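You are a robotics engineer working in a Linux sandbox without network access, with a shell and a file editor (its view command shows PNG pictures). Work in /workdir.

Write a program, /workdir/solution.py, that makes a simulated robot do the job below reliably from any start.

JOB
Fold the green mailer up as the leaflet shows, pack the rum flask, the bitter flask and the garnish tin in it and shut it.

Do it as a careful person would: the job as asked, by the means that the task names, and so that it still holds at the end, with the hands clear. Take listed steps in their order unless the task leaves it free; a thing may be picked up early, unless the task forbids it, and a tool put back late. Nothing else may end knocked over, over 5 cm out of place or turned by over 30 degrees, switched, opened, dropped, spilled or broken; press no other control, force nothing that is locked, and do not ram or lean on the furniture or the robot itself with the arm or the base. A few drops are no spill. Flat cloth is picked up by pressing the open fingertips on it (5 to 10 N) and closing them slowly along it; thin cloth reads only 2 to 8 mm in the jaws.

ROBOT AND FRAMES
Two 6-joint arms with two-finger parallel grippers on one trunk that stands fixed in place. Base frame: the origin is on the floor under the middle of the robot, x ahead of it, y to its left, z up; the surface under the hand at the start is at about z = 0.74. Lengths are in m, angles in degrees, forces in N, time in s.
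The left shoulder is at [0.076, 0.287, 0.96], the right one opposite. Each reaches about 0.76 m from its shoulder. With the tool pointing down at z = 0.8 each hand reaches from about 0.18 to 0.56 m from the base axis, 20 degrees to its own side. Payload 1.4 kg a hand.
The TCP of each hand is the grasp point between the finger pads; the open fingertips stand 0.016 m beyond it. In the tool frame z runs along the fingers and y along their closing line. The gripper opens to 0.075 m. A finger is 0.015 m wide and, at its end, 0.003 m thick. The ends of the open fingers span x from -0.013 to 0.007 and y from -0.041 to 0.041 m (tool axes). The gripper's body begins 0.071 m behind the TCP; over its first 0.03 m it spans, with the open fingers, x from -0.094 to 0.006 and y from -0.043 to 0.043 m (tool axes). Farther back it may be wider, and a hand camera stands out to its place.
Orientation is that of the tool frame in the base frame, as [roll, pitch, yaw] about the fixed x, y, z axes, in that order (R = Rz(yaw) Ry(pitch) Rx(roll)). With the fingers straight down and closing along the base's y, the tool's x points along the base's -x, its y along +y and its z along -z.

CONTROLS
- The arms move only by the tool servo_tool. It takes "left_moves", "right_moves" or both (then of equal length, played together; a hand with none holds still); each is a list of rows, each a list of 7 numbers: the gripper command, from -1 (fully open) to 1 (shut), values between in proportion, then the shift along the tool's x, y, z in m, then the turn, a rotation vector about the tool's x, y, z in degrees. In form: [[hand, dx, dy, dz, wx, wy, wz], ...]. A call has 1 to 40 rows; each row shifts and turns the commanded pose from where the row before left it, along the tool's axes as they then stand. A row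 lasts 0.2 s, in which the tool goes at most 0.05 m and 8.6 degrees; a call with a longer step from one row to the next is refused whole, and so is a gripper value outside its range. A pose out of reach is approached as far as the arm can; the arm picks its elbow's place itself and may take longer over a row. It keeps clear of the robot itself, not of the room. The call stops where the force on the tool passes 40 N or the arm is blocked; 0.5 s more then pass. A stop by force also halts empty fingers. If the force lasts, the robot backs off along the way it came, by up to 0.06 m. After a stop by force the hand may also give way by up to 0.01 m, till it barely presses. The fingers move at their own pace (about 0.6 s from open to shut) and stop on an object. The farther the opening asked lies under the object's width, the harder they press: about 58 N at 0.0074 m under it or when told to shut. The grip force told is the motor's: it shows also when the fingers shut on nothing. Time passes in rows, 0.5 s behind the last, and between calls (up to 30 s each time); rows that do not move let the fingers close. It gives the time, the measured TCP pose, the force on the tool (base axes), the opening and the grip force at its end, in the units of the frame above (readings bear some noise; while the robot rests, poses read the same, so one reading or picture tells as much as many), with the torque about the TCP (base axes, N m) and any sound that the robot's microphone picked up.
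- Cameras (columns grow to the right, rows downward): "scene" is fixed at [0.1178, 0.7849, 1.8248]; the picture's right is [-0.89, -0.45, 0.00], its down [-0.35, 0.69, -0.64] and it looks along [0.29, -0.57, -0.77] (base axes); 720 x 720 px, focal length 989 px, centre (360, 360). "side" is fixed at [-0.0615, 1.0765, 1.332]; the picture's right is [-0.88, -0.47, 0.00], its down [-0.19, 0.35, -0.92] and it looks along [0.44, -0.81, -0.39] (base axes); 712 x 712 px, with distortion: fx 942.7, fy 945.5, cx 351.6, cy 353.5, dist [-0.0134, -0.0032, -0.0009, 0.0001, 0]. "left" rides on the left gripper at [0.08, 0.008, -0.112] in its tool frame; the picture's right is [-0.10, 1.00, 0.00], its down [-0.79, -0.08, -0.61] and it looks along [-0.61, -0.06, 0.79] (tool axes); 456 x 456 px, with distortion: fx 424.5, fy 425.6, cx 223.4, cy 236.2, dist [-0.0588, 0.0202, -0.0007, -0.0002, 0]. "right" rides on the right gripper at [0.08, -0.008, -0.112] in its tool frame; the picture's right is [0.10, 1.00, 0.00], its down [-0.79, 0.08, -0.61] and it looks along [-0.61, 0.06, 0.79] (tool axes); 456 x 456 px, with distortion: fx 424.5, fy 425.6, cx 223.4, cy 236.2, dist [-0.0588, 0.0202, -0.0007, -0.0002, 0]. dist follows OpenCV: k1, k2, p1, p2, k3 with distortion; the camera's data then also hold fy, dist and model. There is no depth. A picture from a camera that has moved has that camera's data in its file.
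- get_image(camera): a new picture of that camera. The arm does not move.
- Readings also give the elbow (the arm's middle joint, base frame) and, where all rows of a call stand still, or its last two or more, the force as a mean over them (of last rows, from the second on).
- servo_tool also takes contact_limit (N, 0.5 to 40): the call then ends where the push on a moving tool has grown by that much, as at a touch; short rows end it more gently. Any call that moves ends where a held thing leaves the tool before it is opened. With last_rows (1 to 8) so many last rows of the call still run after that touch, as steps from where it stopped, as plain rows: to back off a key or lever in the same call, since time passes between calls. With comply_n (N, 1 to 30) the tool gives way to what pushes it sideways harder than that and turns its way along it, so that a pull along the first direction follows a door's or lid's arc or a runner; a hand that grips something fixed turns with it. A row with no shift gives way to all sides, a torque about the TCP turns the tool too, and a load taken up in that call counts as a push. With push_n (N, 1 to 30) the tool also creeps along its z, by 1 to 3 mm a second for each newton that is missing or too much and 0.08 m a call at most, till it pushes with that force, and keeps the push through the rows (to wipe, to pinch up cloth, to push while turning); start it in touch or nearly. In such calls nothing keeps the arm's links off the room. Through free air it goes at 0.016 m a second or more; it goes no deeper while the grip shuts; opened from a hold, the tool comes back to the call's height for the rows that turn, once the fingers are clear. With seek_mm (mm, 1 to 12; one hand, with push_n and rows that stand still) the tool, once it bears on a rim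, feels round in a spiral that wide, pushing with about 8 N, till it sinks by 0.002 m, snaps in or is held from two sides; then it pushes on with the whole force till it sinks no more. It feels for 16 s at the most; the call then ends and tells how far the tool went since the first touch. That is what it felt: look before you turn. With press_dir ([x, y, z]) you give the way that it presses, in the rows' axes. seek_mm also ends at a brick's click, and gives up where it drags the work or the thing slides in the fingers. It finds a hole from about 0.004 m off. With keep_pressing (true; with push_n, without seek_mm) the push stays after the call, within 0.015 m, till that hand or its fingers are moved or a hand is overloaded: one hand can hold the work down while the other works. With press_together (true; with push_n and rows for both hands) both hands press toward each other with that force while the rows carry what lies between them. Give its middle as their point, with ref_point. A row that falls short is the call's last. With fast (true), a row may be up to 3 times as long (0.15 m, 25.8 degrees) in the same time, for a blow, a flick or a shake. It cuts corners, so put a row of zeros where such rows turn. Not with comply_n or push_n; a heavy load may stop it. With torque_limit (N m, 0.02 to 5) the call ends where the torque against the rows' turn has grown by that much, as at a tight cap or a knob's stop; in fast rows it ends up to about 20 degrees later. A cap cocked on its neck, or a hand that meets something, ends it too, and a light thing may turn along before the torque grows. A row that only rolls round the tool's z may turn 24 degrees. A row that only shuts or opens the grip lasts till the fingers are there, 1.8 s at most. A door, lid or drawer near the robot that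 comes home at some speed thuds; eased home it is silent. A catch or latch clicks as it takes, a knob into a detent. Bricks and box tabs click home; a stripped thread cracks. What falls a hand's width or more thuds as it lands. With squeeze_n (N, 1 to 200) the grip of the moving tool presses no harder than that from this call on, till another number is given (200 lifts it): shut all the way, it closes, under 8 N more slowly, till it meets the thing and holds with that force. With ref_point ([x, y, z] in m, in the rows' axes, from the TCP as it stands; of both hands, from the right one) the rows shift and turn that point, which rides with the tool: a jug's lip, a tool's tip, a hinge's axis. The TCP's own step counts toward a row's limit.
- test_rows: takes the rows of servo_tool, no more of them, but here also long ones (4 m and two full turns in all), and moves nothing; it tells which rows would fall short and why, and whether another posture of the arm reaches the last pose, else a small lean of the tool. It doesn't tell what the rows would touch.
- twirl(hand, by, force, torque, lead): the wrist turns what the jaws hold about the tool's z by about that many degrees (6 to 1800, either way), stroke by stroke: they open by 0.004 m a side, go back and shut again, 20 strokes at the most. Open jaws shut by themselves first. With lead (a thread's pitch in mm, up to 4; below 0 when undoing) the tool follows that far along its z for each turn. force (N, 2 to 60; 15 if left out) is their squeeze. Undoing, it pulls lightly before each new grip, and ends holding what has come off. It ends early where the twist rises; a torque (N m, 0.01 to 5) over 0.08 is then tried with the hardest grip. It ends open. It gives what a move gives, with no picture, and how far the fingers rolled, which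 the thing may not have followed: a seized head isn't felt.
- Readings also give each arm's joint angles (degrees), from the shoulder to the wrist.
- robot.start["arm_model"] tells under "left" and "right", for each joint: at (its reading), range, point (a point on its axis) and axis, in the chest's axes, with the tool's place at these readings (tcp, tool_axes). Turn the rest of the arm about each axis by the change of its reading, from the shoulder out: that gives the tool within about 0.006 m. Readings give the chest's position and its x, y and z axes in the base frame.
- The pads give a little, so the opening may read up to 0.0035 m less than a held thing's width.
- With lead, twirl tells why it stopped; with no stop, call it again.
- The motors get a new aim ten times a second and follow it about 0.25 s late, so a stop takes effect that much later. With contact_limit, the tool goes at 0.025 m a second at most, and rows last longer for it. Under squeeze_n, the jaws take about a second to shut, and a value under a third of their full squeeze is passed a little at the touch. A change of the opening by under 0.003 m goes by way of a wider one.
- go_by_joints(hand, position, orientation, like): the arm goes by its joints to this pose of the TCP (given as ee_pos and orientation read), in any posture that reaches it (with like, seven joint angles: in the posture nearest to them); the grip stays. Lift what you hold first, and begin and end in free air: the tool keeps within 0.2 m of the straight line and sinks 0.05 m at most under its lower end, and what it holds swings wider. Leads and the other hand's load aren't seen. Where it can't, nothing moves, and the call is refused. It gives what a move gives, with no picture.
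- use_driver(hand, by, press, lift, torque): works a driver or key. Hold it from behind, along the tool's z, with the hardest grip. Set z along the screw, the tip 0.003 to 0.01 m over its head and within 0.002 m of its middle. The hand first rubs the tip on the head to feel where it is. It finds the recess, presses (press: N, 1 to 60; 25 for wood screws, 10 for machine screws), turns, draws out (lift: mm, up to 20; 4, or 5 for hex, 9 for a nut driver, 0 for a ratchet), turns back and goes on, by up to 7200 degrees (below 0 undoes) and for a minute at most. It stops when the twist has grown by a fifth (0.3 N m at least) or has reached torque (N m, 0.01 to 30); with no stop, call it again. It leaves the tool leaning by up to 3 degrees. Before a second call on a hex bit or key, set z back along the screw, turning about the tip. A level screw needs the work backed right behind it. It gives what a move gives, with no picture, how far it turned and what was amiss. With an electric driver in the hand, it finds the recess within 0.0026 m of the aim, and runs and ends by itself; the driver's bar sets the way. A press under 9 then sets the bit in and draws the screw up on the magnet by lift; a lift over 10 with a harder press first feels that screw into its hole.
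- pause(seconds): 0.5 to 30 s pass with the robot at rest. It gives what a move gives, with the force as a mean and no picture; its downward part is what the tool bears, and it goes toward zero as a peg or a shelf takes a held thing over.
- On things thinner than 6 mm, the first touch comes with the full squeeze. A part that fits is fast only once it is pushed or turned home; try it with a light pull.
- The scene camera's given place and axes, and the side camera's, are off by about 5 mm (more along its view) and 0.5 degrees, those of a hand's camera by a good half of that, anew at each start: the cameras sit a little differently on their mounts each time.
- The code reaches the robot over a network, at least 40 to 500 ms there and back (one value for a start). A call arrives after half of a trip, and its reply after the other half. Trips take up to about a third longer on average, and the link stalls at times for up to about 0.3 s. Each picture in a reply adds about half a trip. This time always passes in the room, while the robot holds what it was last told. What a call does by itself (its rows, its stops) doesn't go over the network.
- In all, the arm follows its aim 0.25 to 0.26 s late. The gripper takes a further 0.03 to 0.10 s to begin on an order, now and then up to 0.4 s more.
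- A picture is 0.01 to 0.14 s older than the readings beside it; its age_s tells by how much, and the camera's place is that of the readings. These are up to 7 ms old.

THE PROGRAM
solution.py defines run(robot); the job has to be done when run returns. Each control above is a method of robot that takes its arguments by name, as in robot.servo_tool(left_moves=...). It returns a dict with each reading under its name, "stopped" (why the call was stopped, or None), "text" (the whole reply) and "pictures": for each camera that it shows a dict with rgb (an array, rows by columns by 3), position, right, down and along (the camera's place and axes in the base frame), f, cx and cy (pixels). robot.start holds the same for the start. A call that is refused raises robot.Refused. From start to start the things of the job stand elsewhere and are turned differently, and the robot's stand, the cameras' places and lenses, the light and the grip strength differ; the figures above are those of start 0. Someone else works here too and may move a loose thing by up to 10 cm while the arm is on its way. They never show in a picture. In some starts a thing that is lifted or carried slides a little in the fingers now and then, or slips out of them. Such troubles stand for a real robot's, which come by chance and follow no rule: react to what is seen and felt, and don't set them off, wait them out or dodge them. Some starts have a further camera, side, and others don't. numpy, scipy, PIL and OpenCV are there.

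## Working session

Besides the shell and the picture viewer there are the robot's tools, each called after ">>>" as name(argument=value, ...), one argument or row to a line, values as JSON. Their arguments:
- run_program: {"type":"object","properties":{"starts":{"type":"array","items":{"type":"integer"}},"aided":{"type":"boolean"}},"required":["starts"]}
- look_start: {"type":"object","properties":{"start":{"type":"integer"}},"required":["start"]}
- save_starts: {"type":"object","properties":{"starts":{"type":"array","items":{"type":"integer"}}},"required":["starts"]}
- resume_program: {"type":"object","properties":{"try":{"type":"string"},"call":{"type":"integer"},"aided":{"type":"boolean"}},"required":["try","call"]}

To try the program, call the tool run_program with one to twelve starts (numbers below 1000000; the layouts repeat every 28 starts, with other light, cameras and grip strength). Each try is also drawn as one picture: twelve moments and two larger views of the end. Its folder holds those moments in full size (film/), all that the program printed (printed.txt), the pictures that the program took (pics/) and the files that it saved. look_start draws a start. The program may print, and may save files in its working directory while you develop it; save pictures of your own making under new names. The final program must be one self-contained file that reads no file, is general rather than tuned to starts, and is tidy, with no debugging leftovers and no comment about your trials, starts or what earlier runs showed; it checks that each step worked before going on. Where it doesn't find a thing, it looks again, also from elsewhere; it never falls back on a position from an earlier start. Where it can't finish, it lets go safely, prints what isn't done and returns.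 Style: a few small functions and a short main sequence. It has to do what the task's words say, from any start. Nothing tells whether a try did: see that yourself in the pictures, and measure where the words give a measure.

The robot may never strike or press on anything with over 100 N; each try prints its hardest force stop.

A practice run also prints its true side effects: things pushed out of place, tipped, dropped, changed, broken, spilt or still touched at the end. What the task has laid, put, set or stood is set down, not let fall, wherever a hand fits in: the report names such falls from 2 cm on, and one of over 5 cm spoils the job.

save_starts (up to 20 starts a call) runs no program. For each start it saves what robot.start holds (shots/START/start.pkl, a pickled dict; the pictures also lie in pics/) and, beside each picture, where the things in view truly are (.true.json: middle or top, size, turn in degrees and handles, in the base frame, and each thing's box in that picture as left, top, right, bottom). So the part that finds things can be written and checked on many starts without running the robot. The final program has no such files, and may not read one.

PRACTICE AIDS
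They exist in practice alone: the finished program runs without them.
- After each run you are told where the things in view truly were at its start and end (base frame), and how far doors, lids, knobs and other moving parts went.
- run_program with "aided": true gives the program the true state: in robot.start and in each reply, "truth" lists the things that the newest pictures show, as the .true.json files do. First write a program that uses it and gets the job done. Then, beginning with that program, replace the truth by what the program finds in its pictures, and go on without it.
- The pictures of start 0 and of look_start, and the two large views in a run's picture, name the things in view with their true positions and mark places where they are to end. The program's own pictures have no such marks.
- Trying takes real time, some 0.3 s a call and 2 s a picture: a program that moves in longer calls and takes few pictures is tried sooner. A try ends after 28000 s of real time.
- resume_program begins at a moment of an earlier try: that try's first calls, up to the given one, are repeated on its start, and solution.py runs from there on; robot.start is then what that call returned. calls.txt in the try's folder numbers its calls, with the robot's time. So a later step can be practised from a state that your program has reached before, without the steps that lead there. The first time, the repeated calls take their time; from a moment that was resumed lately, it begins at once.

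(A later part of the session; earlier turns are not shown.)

```bash
cd /workdir; ls -la . dev runs | head -100; cat dev/kin.py; cat dev/model.py
```

```text
.:
total 40
drwxr-xr-x  7 agent agent 4096 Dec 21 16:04 .
drwxr-xr-x 22 root  root  4096 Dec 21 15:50 ..
drwxr-xr-x  3 agent agent 4096 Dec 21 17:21 dev
-rw-r--r--  1 agent agent  637 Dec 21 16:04 mont.py
drwxr-xr-x  2 agent agent 4096 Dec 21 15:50 pics
drwxr-xr-x 22 agent agent 4096 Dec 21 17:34 runs
drwxr-xr-x 30 agent agent 4096 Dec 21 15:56 shots
-rw-r--r--  1 agent agent 1779 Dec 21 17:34 solution.py
drwxr-xr-x  3 agent agent 4096 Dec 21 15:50 start0
-rw-r--r--  1 agent agent 1056 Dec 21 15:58 viz.py

dev:
total 64
drwxr-xr-x 3 agent agent 4096 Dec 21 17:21 .
drwxr-xr-x 7 agent agent 4096 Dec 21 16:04 ..
drwxr-xr-x 2 agent agent 4096 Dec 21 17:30 __pycache__
-rw-r--r-- 1 agent agent 2058 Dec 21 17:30 aid.py
-rw-r--r-- 1 agent agent 3031 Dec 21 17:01 arm0.py
-rw-r--r-- 1 agent agent 2353 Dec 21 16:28 arm1.py
-rw-r--r-- 1 agent agent 1450 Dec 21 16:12 cal0.py
-rw-r--r-- 1 agent agent 1771 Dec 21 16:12 cal1.py
-rw-r--r-- 1 agent agent 2219 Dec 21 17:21 chk.py
-rw-r--r-- 1 agent agent 5123 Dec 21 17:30 core.py
-rw-r--r-- 1 agent agent 3472 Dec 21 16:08 fit0.py
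-rw-r--r-- 1 agent agent 2948 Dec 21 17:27 kin.py
-rw-r--r-- 1 agent agent  544 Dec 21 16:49 lay.py
-rw-r--r-- 1 agent agent 2182 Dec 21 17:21 model.py
-rw-r--r-- 1 agent agent 1554 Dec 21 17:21 shape.py

runs:
total 88
drwxr-xr-x 22 agent agent 4096 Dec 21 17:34 .
drwxr-xr-x  7 agent agent 4096 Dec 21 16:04 ..
drwxr-xr-x  4 agent agent 4096 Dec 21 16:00 003_start26
drwxr-xr-x  4 agent agent 4096 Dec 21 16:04 004_start26
drwxr-xr-x  4 agent agent 4096 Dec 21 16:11 005_start0
drwxr-xr-x  4 agent agent 4096 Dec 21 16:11 005_start26
drwxr-xr-x  4 agent agent 4096 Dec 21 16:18 006_start26
drwxr-xr-x  4 agent agent 4096 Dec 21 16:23 007_start26
drwxr-xr-x  4 agent agent 4096 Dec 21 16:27 008_start26
drwxr-xr-x  4 agent agent 4096 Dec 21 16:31 009_start26
drwxr-xr-x  4 agent agent 4096 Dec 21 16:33 010_start26
drwxr-xr-x  4 agent agent 4096 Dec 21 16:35 011_start26
drwxr-xr-x  4 agent agent 4096 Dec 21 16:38 012_start26
drwxr-xr-x  4 agent agent 4096 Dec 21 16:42 013_start26
drwxr-xr-x  4 agent agent 4096 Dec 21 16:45 014_start26
drwxr-xr-x  4 agent agent 4096 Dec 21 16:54 015_start26
drwxr-xr-x  4 agent agent 4096 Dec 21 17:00 016_start26
drwxr-xr-x  4 agent agent 4096 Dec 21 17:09 017_start26
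drwxr-xr-x  4 agent agent 4096 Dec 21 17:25 018_start26
drwxr-xr-x  4 agent agent 4096 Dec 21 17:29 019_start26
drwxr-xr-x  4 agent agent 4096 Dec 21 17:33 020_start26
drwxr-xr-x  4 agent agent 4096 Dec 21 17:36 021_start26
import numpy as np
from scipy.spatial.transform import Rotation

SIDE = {"left": 1.0, "right": -1.0}
LOW = np.array([-148, -88, 2, -88, 2, -118.0])
HIGH = np.array([173, 118, 175, 88, 178, 118.0])


def unit(v):
    v = np.asarray(v, float)
    return v / np.linalg.norm(v)


def rot(axis, deg):
    return Rotation.from_rotvec(unit(axis) * np.radians(deg)).as_matrix()


def frame(p=(0, 0, 0), R=None):
    T = np.eye(4)
    T[:3, 3] = p
    if R is not None:
        T[:3, :3] = R
    return T


def apply(T, P):
    return np.asarray(P, float) @ T[:3, :3].T + T[:3, 3]


def axes(z, x):
    z = unit(z)
    x = unit(np.asarray(x, float) - z * np.dot(z, x))
    return np.column_stack([x, np.cross(z, x), z])


def turn_of(R):
    return np.degrees(Rotation.from_matrix(R).as_rotvec())


X, Y, Z = np.eye(3)


def joints(hand, T):
    """Joint angles (degrees) that put the hand at pose T, or None."""
    s = SIDE[hand]
    R = T[:3, :3]
    w = T[:3, 3] - R @ [0.044, 0, 0.1663] - [0.06, 0.3 * s, 0.96]
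    q1 = np.arctan2(w[1], w[0])
    R = rot(Z, -np.degrees(q1)) @ R
    z = R[:, 2]
    q5 = np.arcsin(np.clip(z[1], -1, 1))
    pitch = np.arctan2(-z[0], -z[2])
    r = np.hypot(w[0], w[1]) - 0.02 + 0.074 * np.sin(pitch)
    h = w[2] + 0.074 * np.cos(pitch)
    a, b, d = 0.264, np.hypot(0.245, 0.06), np.hypot(r, h)
    if d > a + b or d < 0.05:
        return None
    q2 = np.arctan2(r, h) - np.arccos((a * a + d * d - b * b) / (2 * a * d))
    q3 = np.pi - np.arccos((a * a + b * b - d * d) / (2 * a * b)) + np.arctan2(0.06, 0.245)
    q4 = pitch - q2 - q3 + np.pi
    M = (rot(Y, np.degrees(pitch)) @ rot(X, np.degrees(q5))).T @ R
    q6 = np.arctan2(-M[1, 0], -M[0, 0])
    q = np.degrees([-s * q1, q2, q3, q4, s * q5, s * q6])
    q[4] += 90
    return q


def margin(hand, T):
    """Degrees left to the nearest joint limit at pose T (negative: out of reach)."""
    q = joints(hand, T)
    if q is None:
        return -90.0
    return float(min((q - LOW).min(), (HIGH - q).min(), (q[2] - 13.8) / 2))


def chain(hand, q):
    """Frames of the six joints and of the TCP at joint angles q."""
    s = SIDE[hand]
    steps = [((0.06, 0.3 * s, 0.96), Z, -s * q[0]), ((0.02, 0, 0), Y, q[1]), ((0, 0, 0.264), Y, q[2] - 90),
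             ((0.245, 0, 0.06), Y, q[3] - 90), ((0, 0, -0.074), X, s * (q[4] - 90)), ((0, 0, 0), Z, s * q[5])]
    T, out = np.eye(4), []
    for p, a, deg in steps:
        T = T @ frame(p, rot(a, deg))
        out.append(T)
    return out + [T @ frame((-0.044, 0, -0.1663), np.diag([-1.0, 1, -1]))]


def forward(hand, q):
    return chain(hand, q)[-1]


def jacobian(hand, q, point):
    """How a point of the hand (base frame) moves and turns with each joint, per radian."""
    s = SIDE[hand]
    columns = []
    for F, axis in zip(chain(hand, q), (-s * Z, Y, Y, Y, s * X, s * Z)):
        a = F[:3, :3] @ axis
        columns.append(np.r_[np.cross(a, point - F[:3, 3]), a])
    return np.array(columns).T
import numpy as np
from kin import *
TABLE, CARD = 0.74, 2.8


def make_panels():
    """name: (parent, point on the crease, outward direction, outline), in mm on the flat blank."""
    both = lambda half: half + [(-x, y) for x, y in half[::-1]]
    panels = {"base": (None, None, None, both([(98.2, -56.5), (98.2, 56.5)])),
              "front": ("base", (0, -56.5), -Y, both([(3, -109), (8, -112), (11, -119.4), (95, -119.4), (95, -56.5)])),
              "back": ("base", (0, 56.5), Y, both([(95, 56.5), (95, 119.5)])),
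              "lid": ("back", (0, 119.5), Y, both([(87.2, 119.5), (87.2, 229.2)])),
              "flap": ("lid", (0, 229.2), Y,
                       both([(82.6, 229.2), (82.6, 265), (80, 274), (76.5, 279.4), (70.5, 283.6), (62, 285.8)]))}
    ear = [(95, 59.3), (147.8, 62.5), (147.8, 101.8), (123, 115.7), (95, 117.3)]
    wing = [(87.2, 122), (100.5, 125.1), (110.5, 130.9), (120.5, 139.6), (130.5, 151.6), (141.4, 168.5),
            (141.4, 203.8), (87.2, 222.8)]
    strip = lambda a, b, c, d: [(a, -c), (b, -d), (b, d), (a, c)]
    for s, side in ((-1, "left "), (1, "right ")):
        for name, parent, x, outline in (("front ear", "front", 95, [(a, -b) for a, b in ear]),
                                         ("back ear", "back", 95, ear), ("wing", "lid", 87.2, wing),
                                         ("outer", "base", 98.2, strip(98.2, 161.3, 57.7, 57.7)),
                                         ("top", side + "outer", 161.3, strip(161.3, 168, 53.9, 53.9)),
                                         ("inner", side + "top", 168, strip(168, 229.6, 53.8, 50.8))):
            panels[side + name] = (parent, (s * x, 0), s * X, [(s * a, b) for a, b in outline])
    return panels


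PANELS = make_panels()


def panel_frames(folds):
    """For each panel, the motion (mm) from its place on the flat blank to its place at these fold angles."""
    frames = {"base": frame((0, 0, CARD / 2))}
    for name, (parent, point, out, _) in PANELS.items():
        if parent:
            R, p = rot(np.cross(out, Z), folds.get(name, 0.0)), np.array([*point, 0])
            frames[name] = frames[parent] @ frame(p - R @ p, R)
    return frames
```

```bash
cd /workdir; cat dev/core.py; cat dev/aid.py; cat solution.py
```

```text
from collections import namedtuple
import numpy as np
from model import *
TIP = np.array([0.002, 0, 0.016])
OTHER = {"left": "right", "right": "left"}


def lean(x, y):
    """Direction from the fingertips to the wrist: leaning by so many degrees toward the box's x, then its y."""
    x, y = np.radians([x, y])
    return np.array([np.sin(x), np.cos(x) * np.sin(y), np.cos(x) * np.cos(y)])


Spot = namedtuple("Spot", "pose width load", defaults=(np.zeros(6),))
STIFFNESS = np.array([260, 320, 260, 20, 11, 10.0])


def hand_at(B, tip, back, camera, width=0.0, finger=None, push=(0, 0, 0)):
    """The hand with its fingertips, or the one toward `finger`, at tip (mm, box frame B), pushing so many N."""
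    R = axes(-np.asarray(back, float), camera)
    side = 0 if finger is None else np.sign(R[:, 1] @ finger)
    arm = R @ (TIP + Y * side * width / 2000)
    load = np.r_[B[:3, :3] @ push, B[:3, :3] @ np.cross(arm, push)]
    return Spot(B @ frame(np.asarray(tip) / 1000 - arm, R), width, load)


def on_panel(name, folds, x, y, under=0.0):
    """Where the flat blank's point (x, y) lies at these folds; `under` mm off the middle, to its underside."""
    return apply(panel_frames(folds)[name], (x, y, -under))


class Trouble(Exception):
    pass


class Arms:
    """Both arms: keeps the commanded poses and corrects them by each arm's measured joint offsets."""

    def __init__(self, robot):
        self.robot, self.last = robot, robot.start
        self.offsets = {h: np.zeros(6) for h in SIDE}
        self.sink = {h: 0.0 for h in SIDE}
        self.aim = {h: self.reading(h) for h in SIDE}
        self.spot = {h: Spot(self.aim[h], 0) for h in SIDE}
        self.grip = {h: min(75.0, self.width(h)) if self.last[h + "_finger_force"] < 5 else 0.0 for h in SIDE}

    def reading(self, hand):
        R = Rotation.from_euler("xyz", self.last[hand + "_orientation"], degrees=True).as_matrix()
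        return frame(self.last[hand + "_ee_pos"], R)

    def width(self, hand):
        return self.last[hand + "_gripper_width"] * 1000

    def to_aim(self, hand, T, load=np.zeros(6)):
        T = frame(Z * self.sink[hand]) @ T
        if margin(hand, T) < 0:
            raise Trouble("the %s arm cannot reach a pose %s %s" % (hand, T[:3, 3].round(3), joints(hand, T)))
        q = joints(hand, T)
        return forward(hand, q - self.offsets[hand] + np.degrees(jacobian(hand, q, T[:3, 3]).T @ load / STIFFNESS))

    def from_aim(self, hand, T):
        return frame(-Z * self.sink[hand]) @ forward(hand, joints(hand, T) + self.offsets[hand])

    def pose(self, hand):
        return self.from_aim(hand, self.reading(hand))

    def tip(self, hand, B):
        return apply(np.linalg.inv(B) @ self.pose(hand), TIP) * 1000

    def move(self, paths, step=30, turn=8.0, settle=0, **options):
        """Plays paths {hand: [(pose, opening), ...]} together, at most step mm and turn degrees a row."""
        rows = {h: [] for h in paths}
        for stage in zip(*paths.values()):
            goals = {h: (self.to_aim(h, s.pose, s.load), s.width) for h, s in zip(paths, stage)}
            self.spot.update(zip(paths, stage))
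            steps = {h: (T[:3, 3] - self.aim[h][:3, 3], turn_of(self.aim[h][:3, :3].T @ T[:3, :3]))
                     for h, (T, _) in goals.items()}
            n = 1 + int(max(max(np.linalg.norm(d) * 1000 / step, np.linalg.norm(w) / turn) for d, w in steps.values()))
            for h, (d, w) in steps.items():
                R, (T, width) = self.aim[h][:3, :3], goals[h]
                for opening in np.linspace(self.grip[h], width, n + 1)[1:]:
                    rows[h].append([float(v) for v in (np.clip(1 - opening / 37.5, -1, 1), *(R.T @ d / n), *(w / n))])
                    R = R @ Rotation.from_rotvec(w / n, degrees=True).as_matrix()
                self.aim[h], self.grip[h] = T, width
        for h in rows:
            rows[h] += [[rows[h][-1][0]] + [0.0] * 6] * settle
        for i in range(0, len(rows[h]), 40):
            self.last = self.robot.servo_tool(**{h + "_moves": rows[h][i:i + 40] for h in rows}, **options)
            if self.last["stopped"] or "short by" in self.last["text"]:
                print('STOP', self.last["stopped"], [l for l in self.last["text"].split('\n') if 'short by' in l])
                self.aim.update({h: self.reading(h) for h in rows})
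                return False
        return True

    def travel(self, goals, **options):
        """Goes through free air to goals {hand: (pose, opening)}, by the joints."""
        ends = {h: (joints(h, self.from_aim(h, self.aim[h])), joints(h, T)) for h, (T, *_) in goals.items()}
        for h, (T, *_) in goals.items():
            self.to_aim(h, T)
        n = 1 + int(max(abs(b - a).max() for a, b in ends.values()) / 5)
        return self.move({h: [Spot(forward(h, a + (b - a) * t), goals[h][1]) for t in np.linspace(0, 1, n + 1)[1:]]
                          for h, (a, b) in ends.items()}, step=48, turn=8.4, **options)

    def jaws(self, hand, width, rows=3, **options):
        return self.move({hand: [self.spot[hand]._replace(width=width)]}, settle=rows, **options)
from core import *
OFF={26:{'left':np.array([0.38,0.37,-0.29,0.16,1.23,-0.99]),'right':np.array([-0.63,1.1,-1.71,2.22,-0.14,-0.96])}}
NAMES={'front':'front wall','back':'back wall','lid':'lid','flap':'tuck flap'}
for s in('left ','right '): NAMES.update({s+'front ear':s+'front ear',s+'back ear':s+'back ear',s+'wing':s+'lid wing',s+'outer':s+'outer wall',s+'top':s+'wall top',s+'inner':s+'inner wall'})
def things(A): return {t['name']:t for t in A.last['truth']}
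def true_folds(A):
    t=things(A); return {k:t['green mailer '+v]['now'] for k,v in NAMES.items() if 'green mailer '+v in t}
def true_box(A,full=False):
    t=things(A);f=true_folds(A);F=panel_frames(f);P=[];Q=[]
    if 'green mailer' in t: P.append([0,0,1.4]);Q.append(t['green mailer']['centre'])
    for n in f:
        par,pt,out,poly=PANELS[n];p=par
        while p!='base' and p in f: p=PANELS[p][0]
        if p!='base': continue
        poly=np.array(poly);P.append(apply(F[n],[*(poly.min(0)+poly.max(0))/2,0]));Q.append(t['green mailer '+NAMES[n]]['centre'])
    P=np.array(P)/1000;Q=np.array(Q);p,q=P-P.mean(0),Q-Q.mean(0)
    if full:
        R=Rotation.align_vectors(q,p)[0].as_matrix();return frame(Q.mean(0)-R@P.mean(0),R)
    R=rot(Z,np.degrees(np.arctan2((p[:,0]*q[:,1]-p[:,1]*q[:,0]).sum(),(p[:,:2]*q[:,:2]).sum())))
    return frame([*(Q.mean(0)-R@P.mean(0))[:2],TABLE],R)
def rep(A,B,tag,hands='',*names):
    f=true_folds(A);D=np.linalg.inv(B)@true_box(A,True);s=lambda v,k=0:' '.join('%.*f'%(k,x) for x in v);o=[tag]
    for h in SIDE:
        if h[0] in hands: o.append('%s[%s] e[%s] F[%s] w%.1f'%(h[0],s(A.tip(h,B)),s(B[:3,:3].T@(A.reading(h)-A.aim[h])[:3,3]*1000),s(B[:3,:3].T@A.last[h+'_wrist_force']),A.width(h)))
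    print(*o,*['%s=%s'%(n.replace('left ','l').replace('right ','r'),f.get(n)) for n in names],'box[%s|%s]'%(s(D[:3,3]*1000),s(turn_of(D[:3,:3]),1)))
def setup(robot,s=26):
    A=Arms(robot);A.offsets=OFF[s];A.sink={'left':.001,'right':.001};A.spot={h:Spot(A.pose(h),A.grip[h]) for h in SIDE};return A
def snap(A,c='side'): A.robot.get_image(camera=c)
import sys,pickle; sys.path[:0]=['/workdir/dev']
from aid import *
def run(robot):
    A=setup(robot);B=true_box(A);h='left';x=-30
    def P(z,a,w,push=(0,0,0)): return hand_at(B,(x,-46,z),lean(0,a),-X,w,Y,push)
    A.travel({'right':Spot(frame((.3,-.25,.95),axes(-Z,-X)),0),h:P(60,0,75)})
    for n in range(2):
        A.move({h:[P(10,-2,75)]});A.move({h:[P(-1,-2,75)]},step=5,settle=1);rep(A,B,'touch','l','front')
        A.move({h:[P(2.8,-3,75,(0,0,-20))]},step=8,settle=1);rep(A,B,'pin','l','front')
        F=(0,5,-22)
        A.move({h:[P(2.8,-3,73,F)._replace(width=55)]},settle=4,squeeze_n=16 if n==0 else 13);rep(A,B,'sq','l','front')
        for a in(9,18,27):
            A.move({h:[P(2.8,a,A.width(h),F)._replace(width=55)]},turn=3);rep(A,B,'rot%d'%a,'l','front')
        A.move({h:[P(2.8,22,A.width(h),(0,0,-12))._replace(width=75)]},settle=1)
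        A.move({h:[P(15,10,75)]},settle=1);rep(A,B,'up','l','front');B=true_box(A)
    th=true_folds(A)['front'];lam=35
    e=on_panel('front',{'front':th},x,-119.4,1.4);tip=np.array([x,e[1]+(e[2]-2.5)*np.tan(np.radians(lam)),2.5])
    Q=lambda p,w:hand_at(B,p,lean(0,-lam),-X,w,-Y)
    A.move({h:[P(35,0,75),Q(tip+(0,-25,25),45),Q(tip+(0,-18,0),45)]})
    A.move({h:[Q(tip+(0,2,0),45)]},step=6,settle=1);rep(A,B,'under','l','front')
    A.move({h:[Q(tip+(0,2,0),20)]},step=3,settle=1);rep(A,B,'near','l','front')
    A.move({h:[Q(tip+(0,2,2),12)._replace(width=0)]},settle=4,squeeze_n=15);rep(A,B,'clamp','l','front')
    R=lambda a,t:hand_at(B,on_panel('front',{'front':a},x,-56.5-47),lean(0,t-90),-X)
    A.move({h:[R(a,90-lam) for a in(30,42,55)]},step=6,squeeze_n=30);rep(A,B,'arc','l','front')
    A.move({h:[R(a,a) for a in(55,70,80,90)]},step=6,squeeze_n=200,settle=1);rep(A,B,'upright','l','front')
    snap(A)
```

```bash
cd /workdir; cat dev/shape.py dev/chk.py dev/fit0.py dev/cal0.py dev/cal1.py viz.py mont.py; cat shots/26/*scene*.true.json 2>/dev/null | head -c 5000; ls shots/26 shots/26/pics; cat runs/021_start26/printed.txt
```

```text
import numpy as np
from kin import *
def box(x,y,z,s=.008):
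    g=[np.linspace(a,b,max(2,int(abs(b-a)/s)+2)) for a,b in (x,y,z)]
    P=np.stack(np.meshgrid(*g,indexing='ij'),-1).reshape(-1,3)
    lo,hi=P.min(0),P.max(0); return P[((P==lo)|(P==hi)).any(1)]
def cyl(a,b,r,s=.012):
    a,b=np.array(a,float),np.array(b,float);z=unit(b-a);R=axes(z,X if abs(z[0])<.9 else Y)
    t=np.linspace(0,2*np.pi,max(6,int(6.3*r/s)),endpoint=False);c=np.c_[np.cos(t),np.sin(t),0*t]@R.T
    return np.vstack([a+(b-a)*u+c*r for u in np.linspace(0,1,max(2,int(np.linalg.norm(b-a)/s)+1))]+[a+c*r/2,b+c*r/2])
D=[0,11,23,34,45,55,62];WID=[10,24,35,45,60,79,95];TH=np.interp(D,[0,20,40,62],[2,5,11,20])
def fingers(w):
    P=[]
    for d in np.arange(0,62.1,3.1):
        wd,th=np.interp(d,D,WID),np.interp(d,D,TH)
        for x in np.linspace(7-wd,7,max(3,int(wd/6))):
            for s in(-1,1): P+=[(x,s*w*500,16-d),(x,s*(w*500+th),16-d)]
    return np.array(P)/1000
def body(h):
    s=SIDE[h]
    return np.vstack([box((-.088,.006),(-.043,.043),(-.046,-.071)),cyl((-.044,0,-.071),(-.044,0,-.195),.03),cyl((-.014,0,-.125),(.08,.008*s,-.125),.006),box((.066,.098),(.008*s-.014,.008*s+.014),(-.104,-.135))])
BODY={h:body(h) for h in SIDE}
def links(h,q):
    F=chain(h,q)
    return np.vstack([apply(F[3],cyl((0,0,-.074),(.085,0,-.074),.03)),apply(F[3],cyl((0,-.035,0),(0,.035,0),.032)),apply(F[3],cyl((.06,0,-.074),(.03,0,0),.025)),apply(F[2],cyl((0,0,.06),(.245,0,.06),.03,.02)),apply(F[2],cyl((0,-.04,0),(0,.04,0),.045,.02)),apply(F[1],cyl((0,0,0),(0,0,.264),.035,.02))])
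import cv2
from model import *
from shape import *
from scipy.spatial import cKDTree
def cloud(h,T,w):
    q=joints(h,T); f=fingers(w/1000)
    parts={'tip':apply(T,f[f[:,2]>.004]),'fing':apply(T,f[f[:,2]<=.004]),'body':apply(T,BODY[h][BODY[h][:,0]<.02]),'cam':apply(T,BODY[h][BODY[h][:,0]>=.02])}
    if q is not None: parts['arm']=links(h,q)
    return parts
def pdist(P,poly):
    a=np.array(poly,float);b=np.roll(a,-1,0);d=b-a;p=P[:,None,:2]-a
    t=np.clip((p*d).sum(2)/(d*d).sum(1),0,1);e=np.linalg.norm(p-t[...,None]*d,axis=2).min(1)
    cr=((a[:,1]>P[:,1:2])!=(b[:,1]>P[:,1:2]))&(P[:,:1]<a[:,0]+(P[:,1:2]-a[:,1])*d[:,0]/(d[:,1]+1e-9))
    e[cr.sum(1)%2==1]=0
    return np.hypot(e,P[:,2])-1.4
def clear(h,T,w,B,folds,other=None,lim=8,skip=()):
    out=[];F=panel_frames(folds);C=cloud(h,T,w)
    for part,P in C.items():
        P=apply(np.linalg.inv(B),P)*1000
        if part!='tip':
            if P[:,2].min()<lim: out.append((P[:,2].min(),part,'table'))
        for n,(_,_,_,poly) in PANELS.items():
            if n in skip or (part=='tip' and n=='base'): continue
            d=pdist(apply(np.linalg.inv(F[n]),P),poly).min()
            if d<lim: out.append((d,part,n))
    if other:
        O=cloud(*other);tree=cKDTree(np.vstack(list(O.values())))
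        for part,P in C.items():
            d=tree.query(P)[0].min()*1000
            if d<lim+15: out.append((d,part,'HAND'))
    return ' '.join('%s/%s:%.0f'%(a,b.replace('left ','l').replace('right ','r').replace(' ',''),d) for d,a,b in sorted(out))
def draw(hands,B,folds,views=((0,0),(90,0),(0,89)),size=420,k=.85,c=(0,0,90)):
    ims=[]
    for az,el in views:
        im=np.full((size,size,3),255,np.uint8);R=rot(X,el)@rot(Z,-az)
        pr=lambda P:(((np.asarray(P)-c)@R.T)[:,[0,2]]*[k,-k]+size/2).astype(np.int32)
        for (h,T,w),col in zip(hands,((200,80,0),(0,0,200),(0,150,200),(150,0,150))):
            for P in cloud(h,T,w).values():
                u=pr(apply(np.linalg.inv(B),P)*1000);u=u[((u>=0)&(u<size)).all(1)];im[u[:,1],u[:,0]]=col
        for n,F in panel_frames(folds).items(): cv2.polylines(im,[pr(apply(F,np.c_[PANELS[n][3],np.zeros(len(PANELS[n][3]))]))],True,(0,130,0),1)
        ims.append(im)
    return np.hstack(ims)
import sys; sys.path[:0]=['/workdir','/workdir/dev']
from viz import *
from kin import *
from scipy.optimize import least_squares
from scipy.ndimage import map_coordinates
half=[(11,-119.4),(95,-119.4),(95,-117.3),(123,-115.7),(147.8,-101.8),(147.8,-62.5),(147.8,-57.7),(161.3,-57.7),(161.3,-53.9),(168,-53.8),(229.6,-50.8),(229.6,50.8),(168,53.8),(161.3,53.9),(161.3,57.7),(147.8,57.7),(147.8,62.5),(147.8,101.8),(123,115.7),(95,117.3),(87.2,122),(100.5,125.1),(110.5,130.9),(120.5,139.6),(130.5,151.6),(141.4,168.5),(141.4,203.8),(87.2,222.8),(87.2,229.2),(82.6,229.2),(82.6,265),(80,274),(76.5,279.4),(70.5,283.6),(62,285.8)]
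poly=np.array(half+[(-x,y) for x,y in half[::-1]])/1000
def samples(poly,step=.004):
    P=[];N=[]
    for a,b in zip(poly,np.roll(poly,-1,0)):
        L=np.linalg.norm(b-a)
        if L<.011 or (abs(a[0])<.012 and abs(b[0])<.012): continue
        d=(b-a)/L
        for t in np.arange(.003,L-.003,step): P.append(a+d*t);N.append([d[1],-d[0]])
    return np.array(P),np.array(N)
def chroma(rgb):
    f=cv2.GaussianBlur(rgb.astype(np.float32),(0,0),.6)
    return (f[...,1]-f[...,0])/(f[...,1]+f[...,0]+10)
def moved(cam,x):
    R=Rotation.from_rotvec(x[:3]).as_matrix();c=dict(cam)
    for k in('right','down','along'): c[k]=R@np.asarray(cam[k])
    c['position']=np.asarray(cam['position'])+x[3:6];return c
def fitcam(cam,T,poly,ranges=(25,12,6,3,3),x0=None,thick=.0028):
    P,N=samples(poly);g=chroma(cam['rgb']);x=np.zeros(6) if x0 is None else x0
    W=apply(T,np.c_[P,np.full(len(P),thick)]);Nw=np.c_[N,0*P[:,0]]@T[:3,:3].T
    facing=((np.asarray(cam['position'])-W)*Nw).sum(1)>0
    #W[facing,2]-=thick
    for r in ranges:
        c=moved(cam,x);u=project(c,W);t=project(c,W+np.cross(Z,Nw)*.001)-u;n=np.c_[t[:,1],-t[:,0]];n/=np.linalg.norm(n,axis=1)[:,None]
        n*=np.sign(((project(c,W+Nw*.001)-u)*n).sum(1))[:,None]
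        s=np.arange(-r-3,r+3.1,.5);pts=u[:,None]+s[None,:,None]*n[:,None]
        v=map_coordinates(g,[pts[...,1]-.5,pts[...,0]-.5],order=1,cval=np.nan)
        ok=(v[:,:-12]>.04)&(v[:,12:]<-.05)
        sc=np.where(ok,v[:,4:-8]-v[:,8:-4],0);sc=np.nan_to_num(sc);k=sc.argmax(1);good=sc.max(1)>.04
        k=np.clip(k,1,sc.shape[1]-2);i=np.arange(len(k));a,b,cc=sc[i,k-1],sc[i,k],sc[i,k+1]
        off=s[6:-6][k]+.5*np.clip(.5*(a-cc)/(a-2*b+cc-1e-9),-1,1);tgt=u+off[:,None]*n
        good&=((W-c['position'])@c['along']>.05)
        if good.sum()<20: return x,0,9
        res=lambda x:np.r_[((project(moved(cam,x),W[good])-tgt[good])*n[good]).sum(1),x[:3]/.2,x[3:]/.05]
        o=least_squares(res,x,loss='soft_l1',f_scale=max(.3,r/10));x=o.x
    return x,good.sum(),np.median(abs(o.fun[:-6]))
if __name__=='__main__':
    acc=0;n=0
    for s in range(28):
        m=truth(s)['green mailer'];T=frame([*m['centre'][:2],.74],rot(Z,m['yaw']));d=start(s);o=[s]
        for cn in('scene','left'):
            cam=d['pictures'][cn];x,k,e=fitcam(cam,T,poly,(40,25,12,6,3,3) if cn=='left' else (15,8,4,3))
            if cn=='scene' or (k>100 and e<.5):
                im=rectify(moved(cam,x),m['centre'],m['yaw'],.7428,(-.24,.24),(-.13,.295),.00025).astype(np.float32)
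                if cn=='scene': acc=acc+im;n+=1
            if cn=='left': print(s,k,round(e,2),np.degrees(x[:3]).round(1),(x[3:]*1000).round(1),end=' | ');c=moved(cam,x);tcp=np.array(d['left_ee_pos']);print('tcp err',((Rotation.from_rotvec(x[:3]).apply(tcp-cam['position'])+c['position']-tcp)*1000).round(1))
    im=acc/n;np.save('/tmp/avg.npy',im)
from fit0 import *
np.set_printoptions(precision=1,suppress=True,linewidth=200)
def camT(c):
    R=np.column_stack([c['right'],c['down'],c['along']]);u,_,v=np.linalg.svd(R);return frame(c['position'],u@v)
def p6(x): return frame(x[3:6],Rotation.from_rotvec(x[:3]).as_matrix())
def log6(T): return np.r_[Rotation.from_matrix(T[:3,:3]).as_rotvec(),T[:3,3]]
inv=np.linalg.inv
def load(run,s):
    L=pickle.load(open(f'/workdir/runs/{run}_start{s}/log.pkl','rb'))
    m=truth(s)['green mailer'];B=frame([*m['centre'][:2],.74],rot(Z,m['yaw']));D={'left':[],'right':[]}
    for e in L:
        h=e['cam']
        if h not in D: continue
        x,k,r=fitcam(e['pic'],B,poly,(40,25,12,6,3,3))
        if k<110 or r>.45: continue
        st=e['state'];T=frame(st[h+'_ee_pos'],Rotation.from_euler('xyz',st[h+'_orientation'],degrees=True).as_matrix())
        D[h].append(dict(T=T,q=np.delete(st[h+'_joint angles'],2),C=camT(moved(e['pic'],x)),Cr=camT(e['pic']),k=k,r=r,pic=e['pic']))
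    return B,D
if __name__=='__main__':
    out={s:load('005',s) for s in (26,0)};pickle.dump(out,open('/tmp/cal.pkl','wb'))
    for s,(B,D) in out.items():
        for h in D:
            print(s,h,len(D[h]))
            for d in D[h][:8]:
                M=inv(d['T'])@d['Cr'];Tt=d['C']@inv(M)
                print(d['q'],d['k'],round(d['r'],2),(Tt[:3,3]-d['T'][:3,3])*1000,turn_of(Tt[:3,:3]@d['T'][:3,:3].T),'fk',(forward(h,d['q'])[:3,3]-d['T'][:3,3])*1000,M[:3,3]*1000)
from cal0 import *
out=pickle.load(open('/tmp/cal.pkl','rb'))
def grav(h,q):
    F=chain(h,q);s=SIDE[h];ax=[-s*Z,Y,Y,Y,s*X,s*Z]
    com=[(1,[0,0,.132],1.4),(2,[.125,0,.05],1.0),(3,[.02,0,-.06],.45),(4,[0,0,0],.4),(5,[0,0,-.07],.7)]
    t=np.zeros(6)
    for i in range(6):
        for j,c,m in com:
            if j>=i: t[i]+=np.cross(apply(F[j],c)-F[i][:3,3],[0,0,-9.81*m])@(F[i][:3,:3]@ax[i])
    return t
for model in ('off','off+grav','off+grav+sign','off+grav+gain','off+base'):
  print(model)
  for s,(B,D) in out.items():
    for h in D:
        ds=D[h];M0=inv(ds[0]['T'])@ds[0]['Cr'];qs=[joints(h,d['T']) for d in ds];gs=[grav(h,q) for q in qs]
        def res(x,show=False):
            r=[]
            for d,q,g in zip(ds,qs,gs):
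                qq=q+x[:6]
                if 'grav' in model: qq=qq+x[15:21]*g
                if 'sign' in model: qq=qq+x[21:27]*np.tanh(g/.05)
                if 'gain' in model: qq=qq+x[21:27]*(q-np.mean(qs,0))/60
                T=forward(h,qq)@M0@p6(x[6:12])
                if 'base' in model: T=p6(x[21:27]/100)@T
                W=frame([x[12],x[13],0])@frame(B[:3,3])@frame(R=rot(Z,x[14]))@frame(-B[:3,3])
                C=W@d['C'];e=log6(inv(C)@T);k=[0,0,.3]
                ep=apply(T,k)-apply(C,k)
                r.append(np.r_[np.degrees(e[:3])/.2,ep*1000])
            if show: return np.array(r)
            return np.r_[np.ravel(r),x[:6]/5,x[6:9]/.03,x[9:12]/.005,x[12:14]/.0005,x[14]/.3,x[15:27]/2]
        o=least_squares(res,np.zeros(27),loss='soft_l1');r=res(o.x,1);x=o.x
        np.set_printoptions(precision=2)
        print(' ',s,h,'rms deg',(r[:,:3].std(0)*.2),'mm',r[:,3:].std(0),'off',x[:6],'mnt',np.degrees(x[6:9]),x[9:12]*1000,'g',x[15:21],x[21:27] if model.count('+')>1 or 'base' in model else '')
import numpy as np,cv2,json,pickle,glob
def project(cam,P):
    P=np.asarray(P,float); d=P-np.asarray(cam['position'])
    x=d@np.asarray(cam['right']);y=d@np.asarray(cam['down']);z=d@np.asarray(cam['along'])
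    x=x/z;y=y/z
    if cam.get('dist') is not None:
        k1,k2,p1,p2,k3=cam['dist'];r2=x*x+y*y;g=1+k1*r2+k2*r2*r2+k3*r2**3
        x,y=x*g+2*p1*x*y+p2*(r2+2*x*x),y*g+p1*(r2+2*y*y)+2*p2*x*y
    return np.stack([cam['f']*x+cam['cx'],cam.get('fy',cam['f'])*y+cam['cy']],-1)
def rectify(cam,c,yaw,z,xr,yr,res):
    a=np.radians(yaw);X,Y=np.meshgrid(np.arange(xr[0],xr[1],res),np.arange(yr[1],yr[0],-res))
    P=np.stack([c[0]+X*np.cos(a)-Y*np.sin(a),c[1]+X*np.sin(a)+Y*np.cos(a),X*0+z],-1)
    uv=project(cam,P).astype(np.float32)
    return cv2.remap(cam['rgb'],uv[...,0]-.5,uv[...,1]-.5,cv2.INTER_CUBIC)
def truth(s):
    th={}
    for f in glob.glob(f'/workdir/shots/{s}/pics/*.true.json'):
        for t in json.load(open(f))['things']: th[t['name']]=t
    return th
def start(s): return pickle.load(open(f'/workdir/shots/{s}/start.pkl','rb'))
import sys,glob,cv2,numpy as np
# usage: mont.py out cols size files...
out,cols,size=sys.argv[1],int(sys.argv[2]),int(sys.argv[3]);fs=sys.argv[4:]
ims=[]
for f in fs:
    im=cv2.imread(f);h,w=im.shape[:2];k=size/max(h,w)
    im=cv2.resize(im,None,fx=k,fy=k,interpolation=cv2.INTER_AREA if k<1 else cv2.INTER_CUBIC)
    c=np.zeros((size,size,3),np.uint8);c[:im.shape[0],:im.shape[1]]=im[:size,:size]
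    cv2.putText(c,f.split('/')[-1][:-4],(3,14),0,.45,(255,255,255),1);ims.append(c)
while len(ims)%cols: ims.append(np.zeros((size,size,3),np.uint8))
cv2.imwrite(out,np.vstack([np.hstack(ims[i:i+cols]) for i in range(0,len(ims),cols)]))
shots/26:
pics
start.pkl

shots/26/pics:
000_left.json
000_left.png
000_left.true.json
000_right.json
000_right.png
000_right.true.json
000_scene.json
000_scene.png
000_scene.true.json
000_side.json
000_side.png
000_side.true.json
touch l[-30 -83 -0] e[0 0 2] F[-0 -0 4] w75.1 front=0.0 box[0 -0 0|0.2 -0.0 0.0]
pin l[-29 -88 -2] e[-7 19 9] F[-1 3 21] w74.2 front=0.0 box[0 -0 1|0.0 0.0 0.0]
sq l[-29 -87 -2] e[-10 2 9] F[-0 -1 20] w68.8 front=0.1 box[-0 -1 1|0.0 0.0 0.0]
rot9 l[-30 -85 5] e[-12 -15 11] F[0 -7 19] w68.3 front=13.4 box[-0 -1 0|0.2 -0.0 0.0]
rot18 l[-30 -80 9] e[-11 -23 14] F[-2 -6 14] w54.5 front=4.9 box[1 1 0|0.2 0.0 -0.2]
rot27 l[-31 -77 13] e[-11 -39 25] F[-0 -9 15] w54.2 front=4.9 box[1 1 0|0.2 0.0 -0.2]
up l[-30 -83 21] e[0 0 -1] F[2 3 -1] w75.0 front=4.9 box[1 2 0|0.2 0.0 -0.1]
touch l[-30 -83 -0] e[0 0 2] F[0 -1 5] w75.0 front=4.9 box[-0 0 0|0.1 0.0 -0.0]
pin l[-28 -88 -3] e[-7 20 9] F[-2 5 21] w74.6 front=4.9 box[-0 0 0|0.1 0.0 -0.0]
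sq l[-29 -86 -2] e[-10 3 9] F[-0 -0 20] w70.1 front=4.8 box[-0 -1 0|0.2 0.0 0.1]
rot9 l[-30 -84 5] e[-11 -13 11] F[0 -7 18] w69.0 front=18.2 box[-0 -1 0|0.3 0.0 0.0]
rot18 l[-30 -82 11] e[-12 -24 16] F[-1 -7 18] w68.4 front=28.3 box[-0 -1 0|0.1 -0.0 -0.0]
rot27 l[-31 -79 14] e[-11 -33 22] F[-1 -8 16] w59.1 front=31.7 box[0 6 0|0.4 0.0 -0.2]
up l[-31 -83 21] e[-1 -0 -1] F[3 4 -3] w74.9 front=10.3 box[0 7 0|0.2 -0.0 -0.3]
under l[-30 -92 16] e[-0 1 0] F[-1 -2 0] w45.1 front=10.7 box[0 3 0|0.3 -0.0 -0.0]
near l[-31 -101 9] e[-1 1 0] F[0 0 -1] w20.9 front=10.8 box[0 6 0|0.2 0.0 -0.1]
clamp l[-32 -104 9] e[-1 2 1] F[-0 -1 -0] w8.4 front=11.4 box[0 8 0|0.3 -0.0 -0.1]
arc l[-31 -82 41] e[-1 1 1] F[-0 -0 -2] w5.0 front=26.3 box[1 22 6|-5.3 -0.0 0.3]
upright l[-31 -50 53] e[-1 6 5] F[-2 -4 5] w3.4 front=73.5 box[2 24 -0|0.5 0.0 0.6]
```

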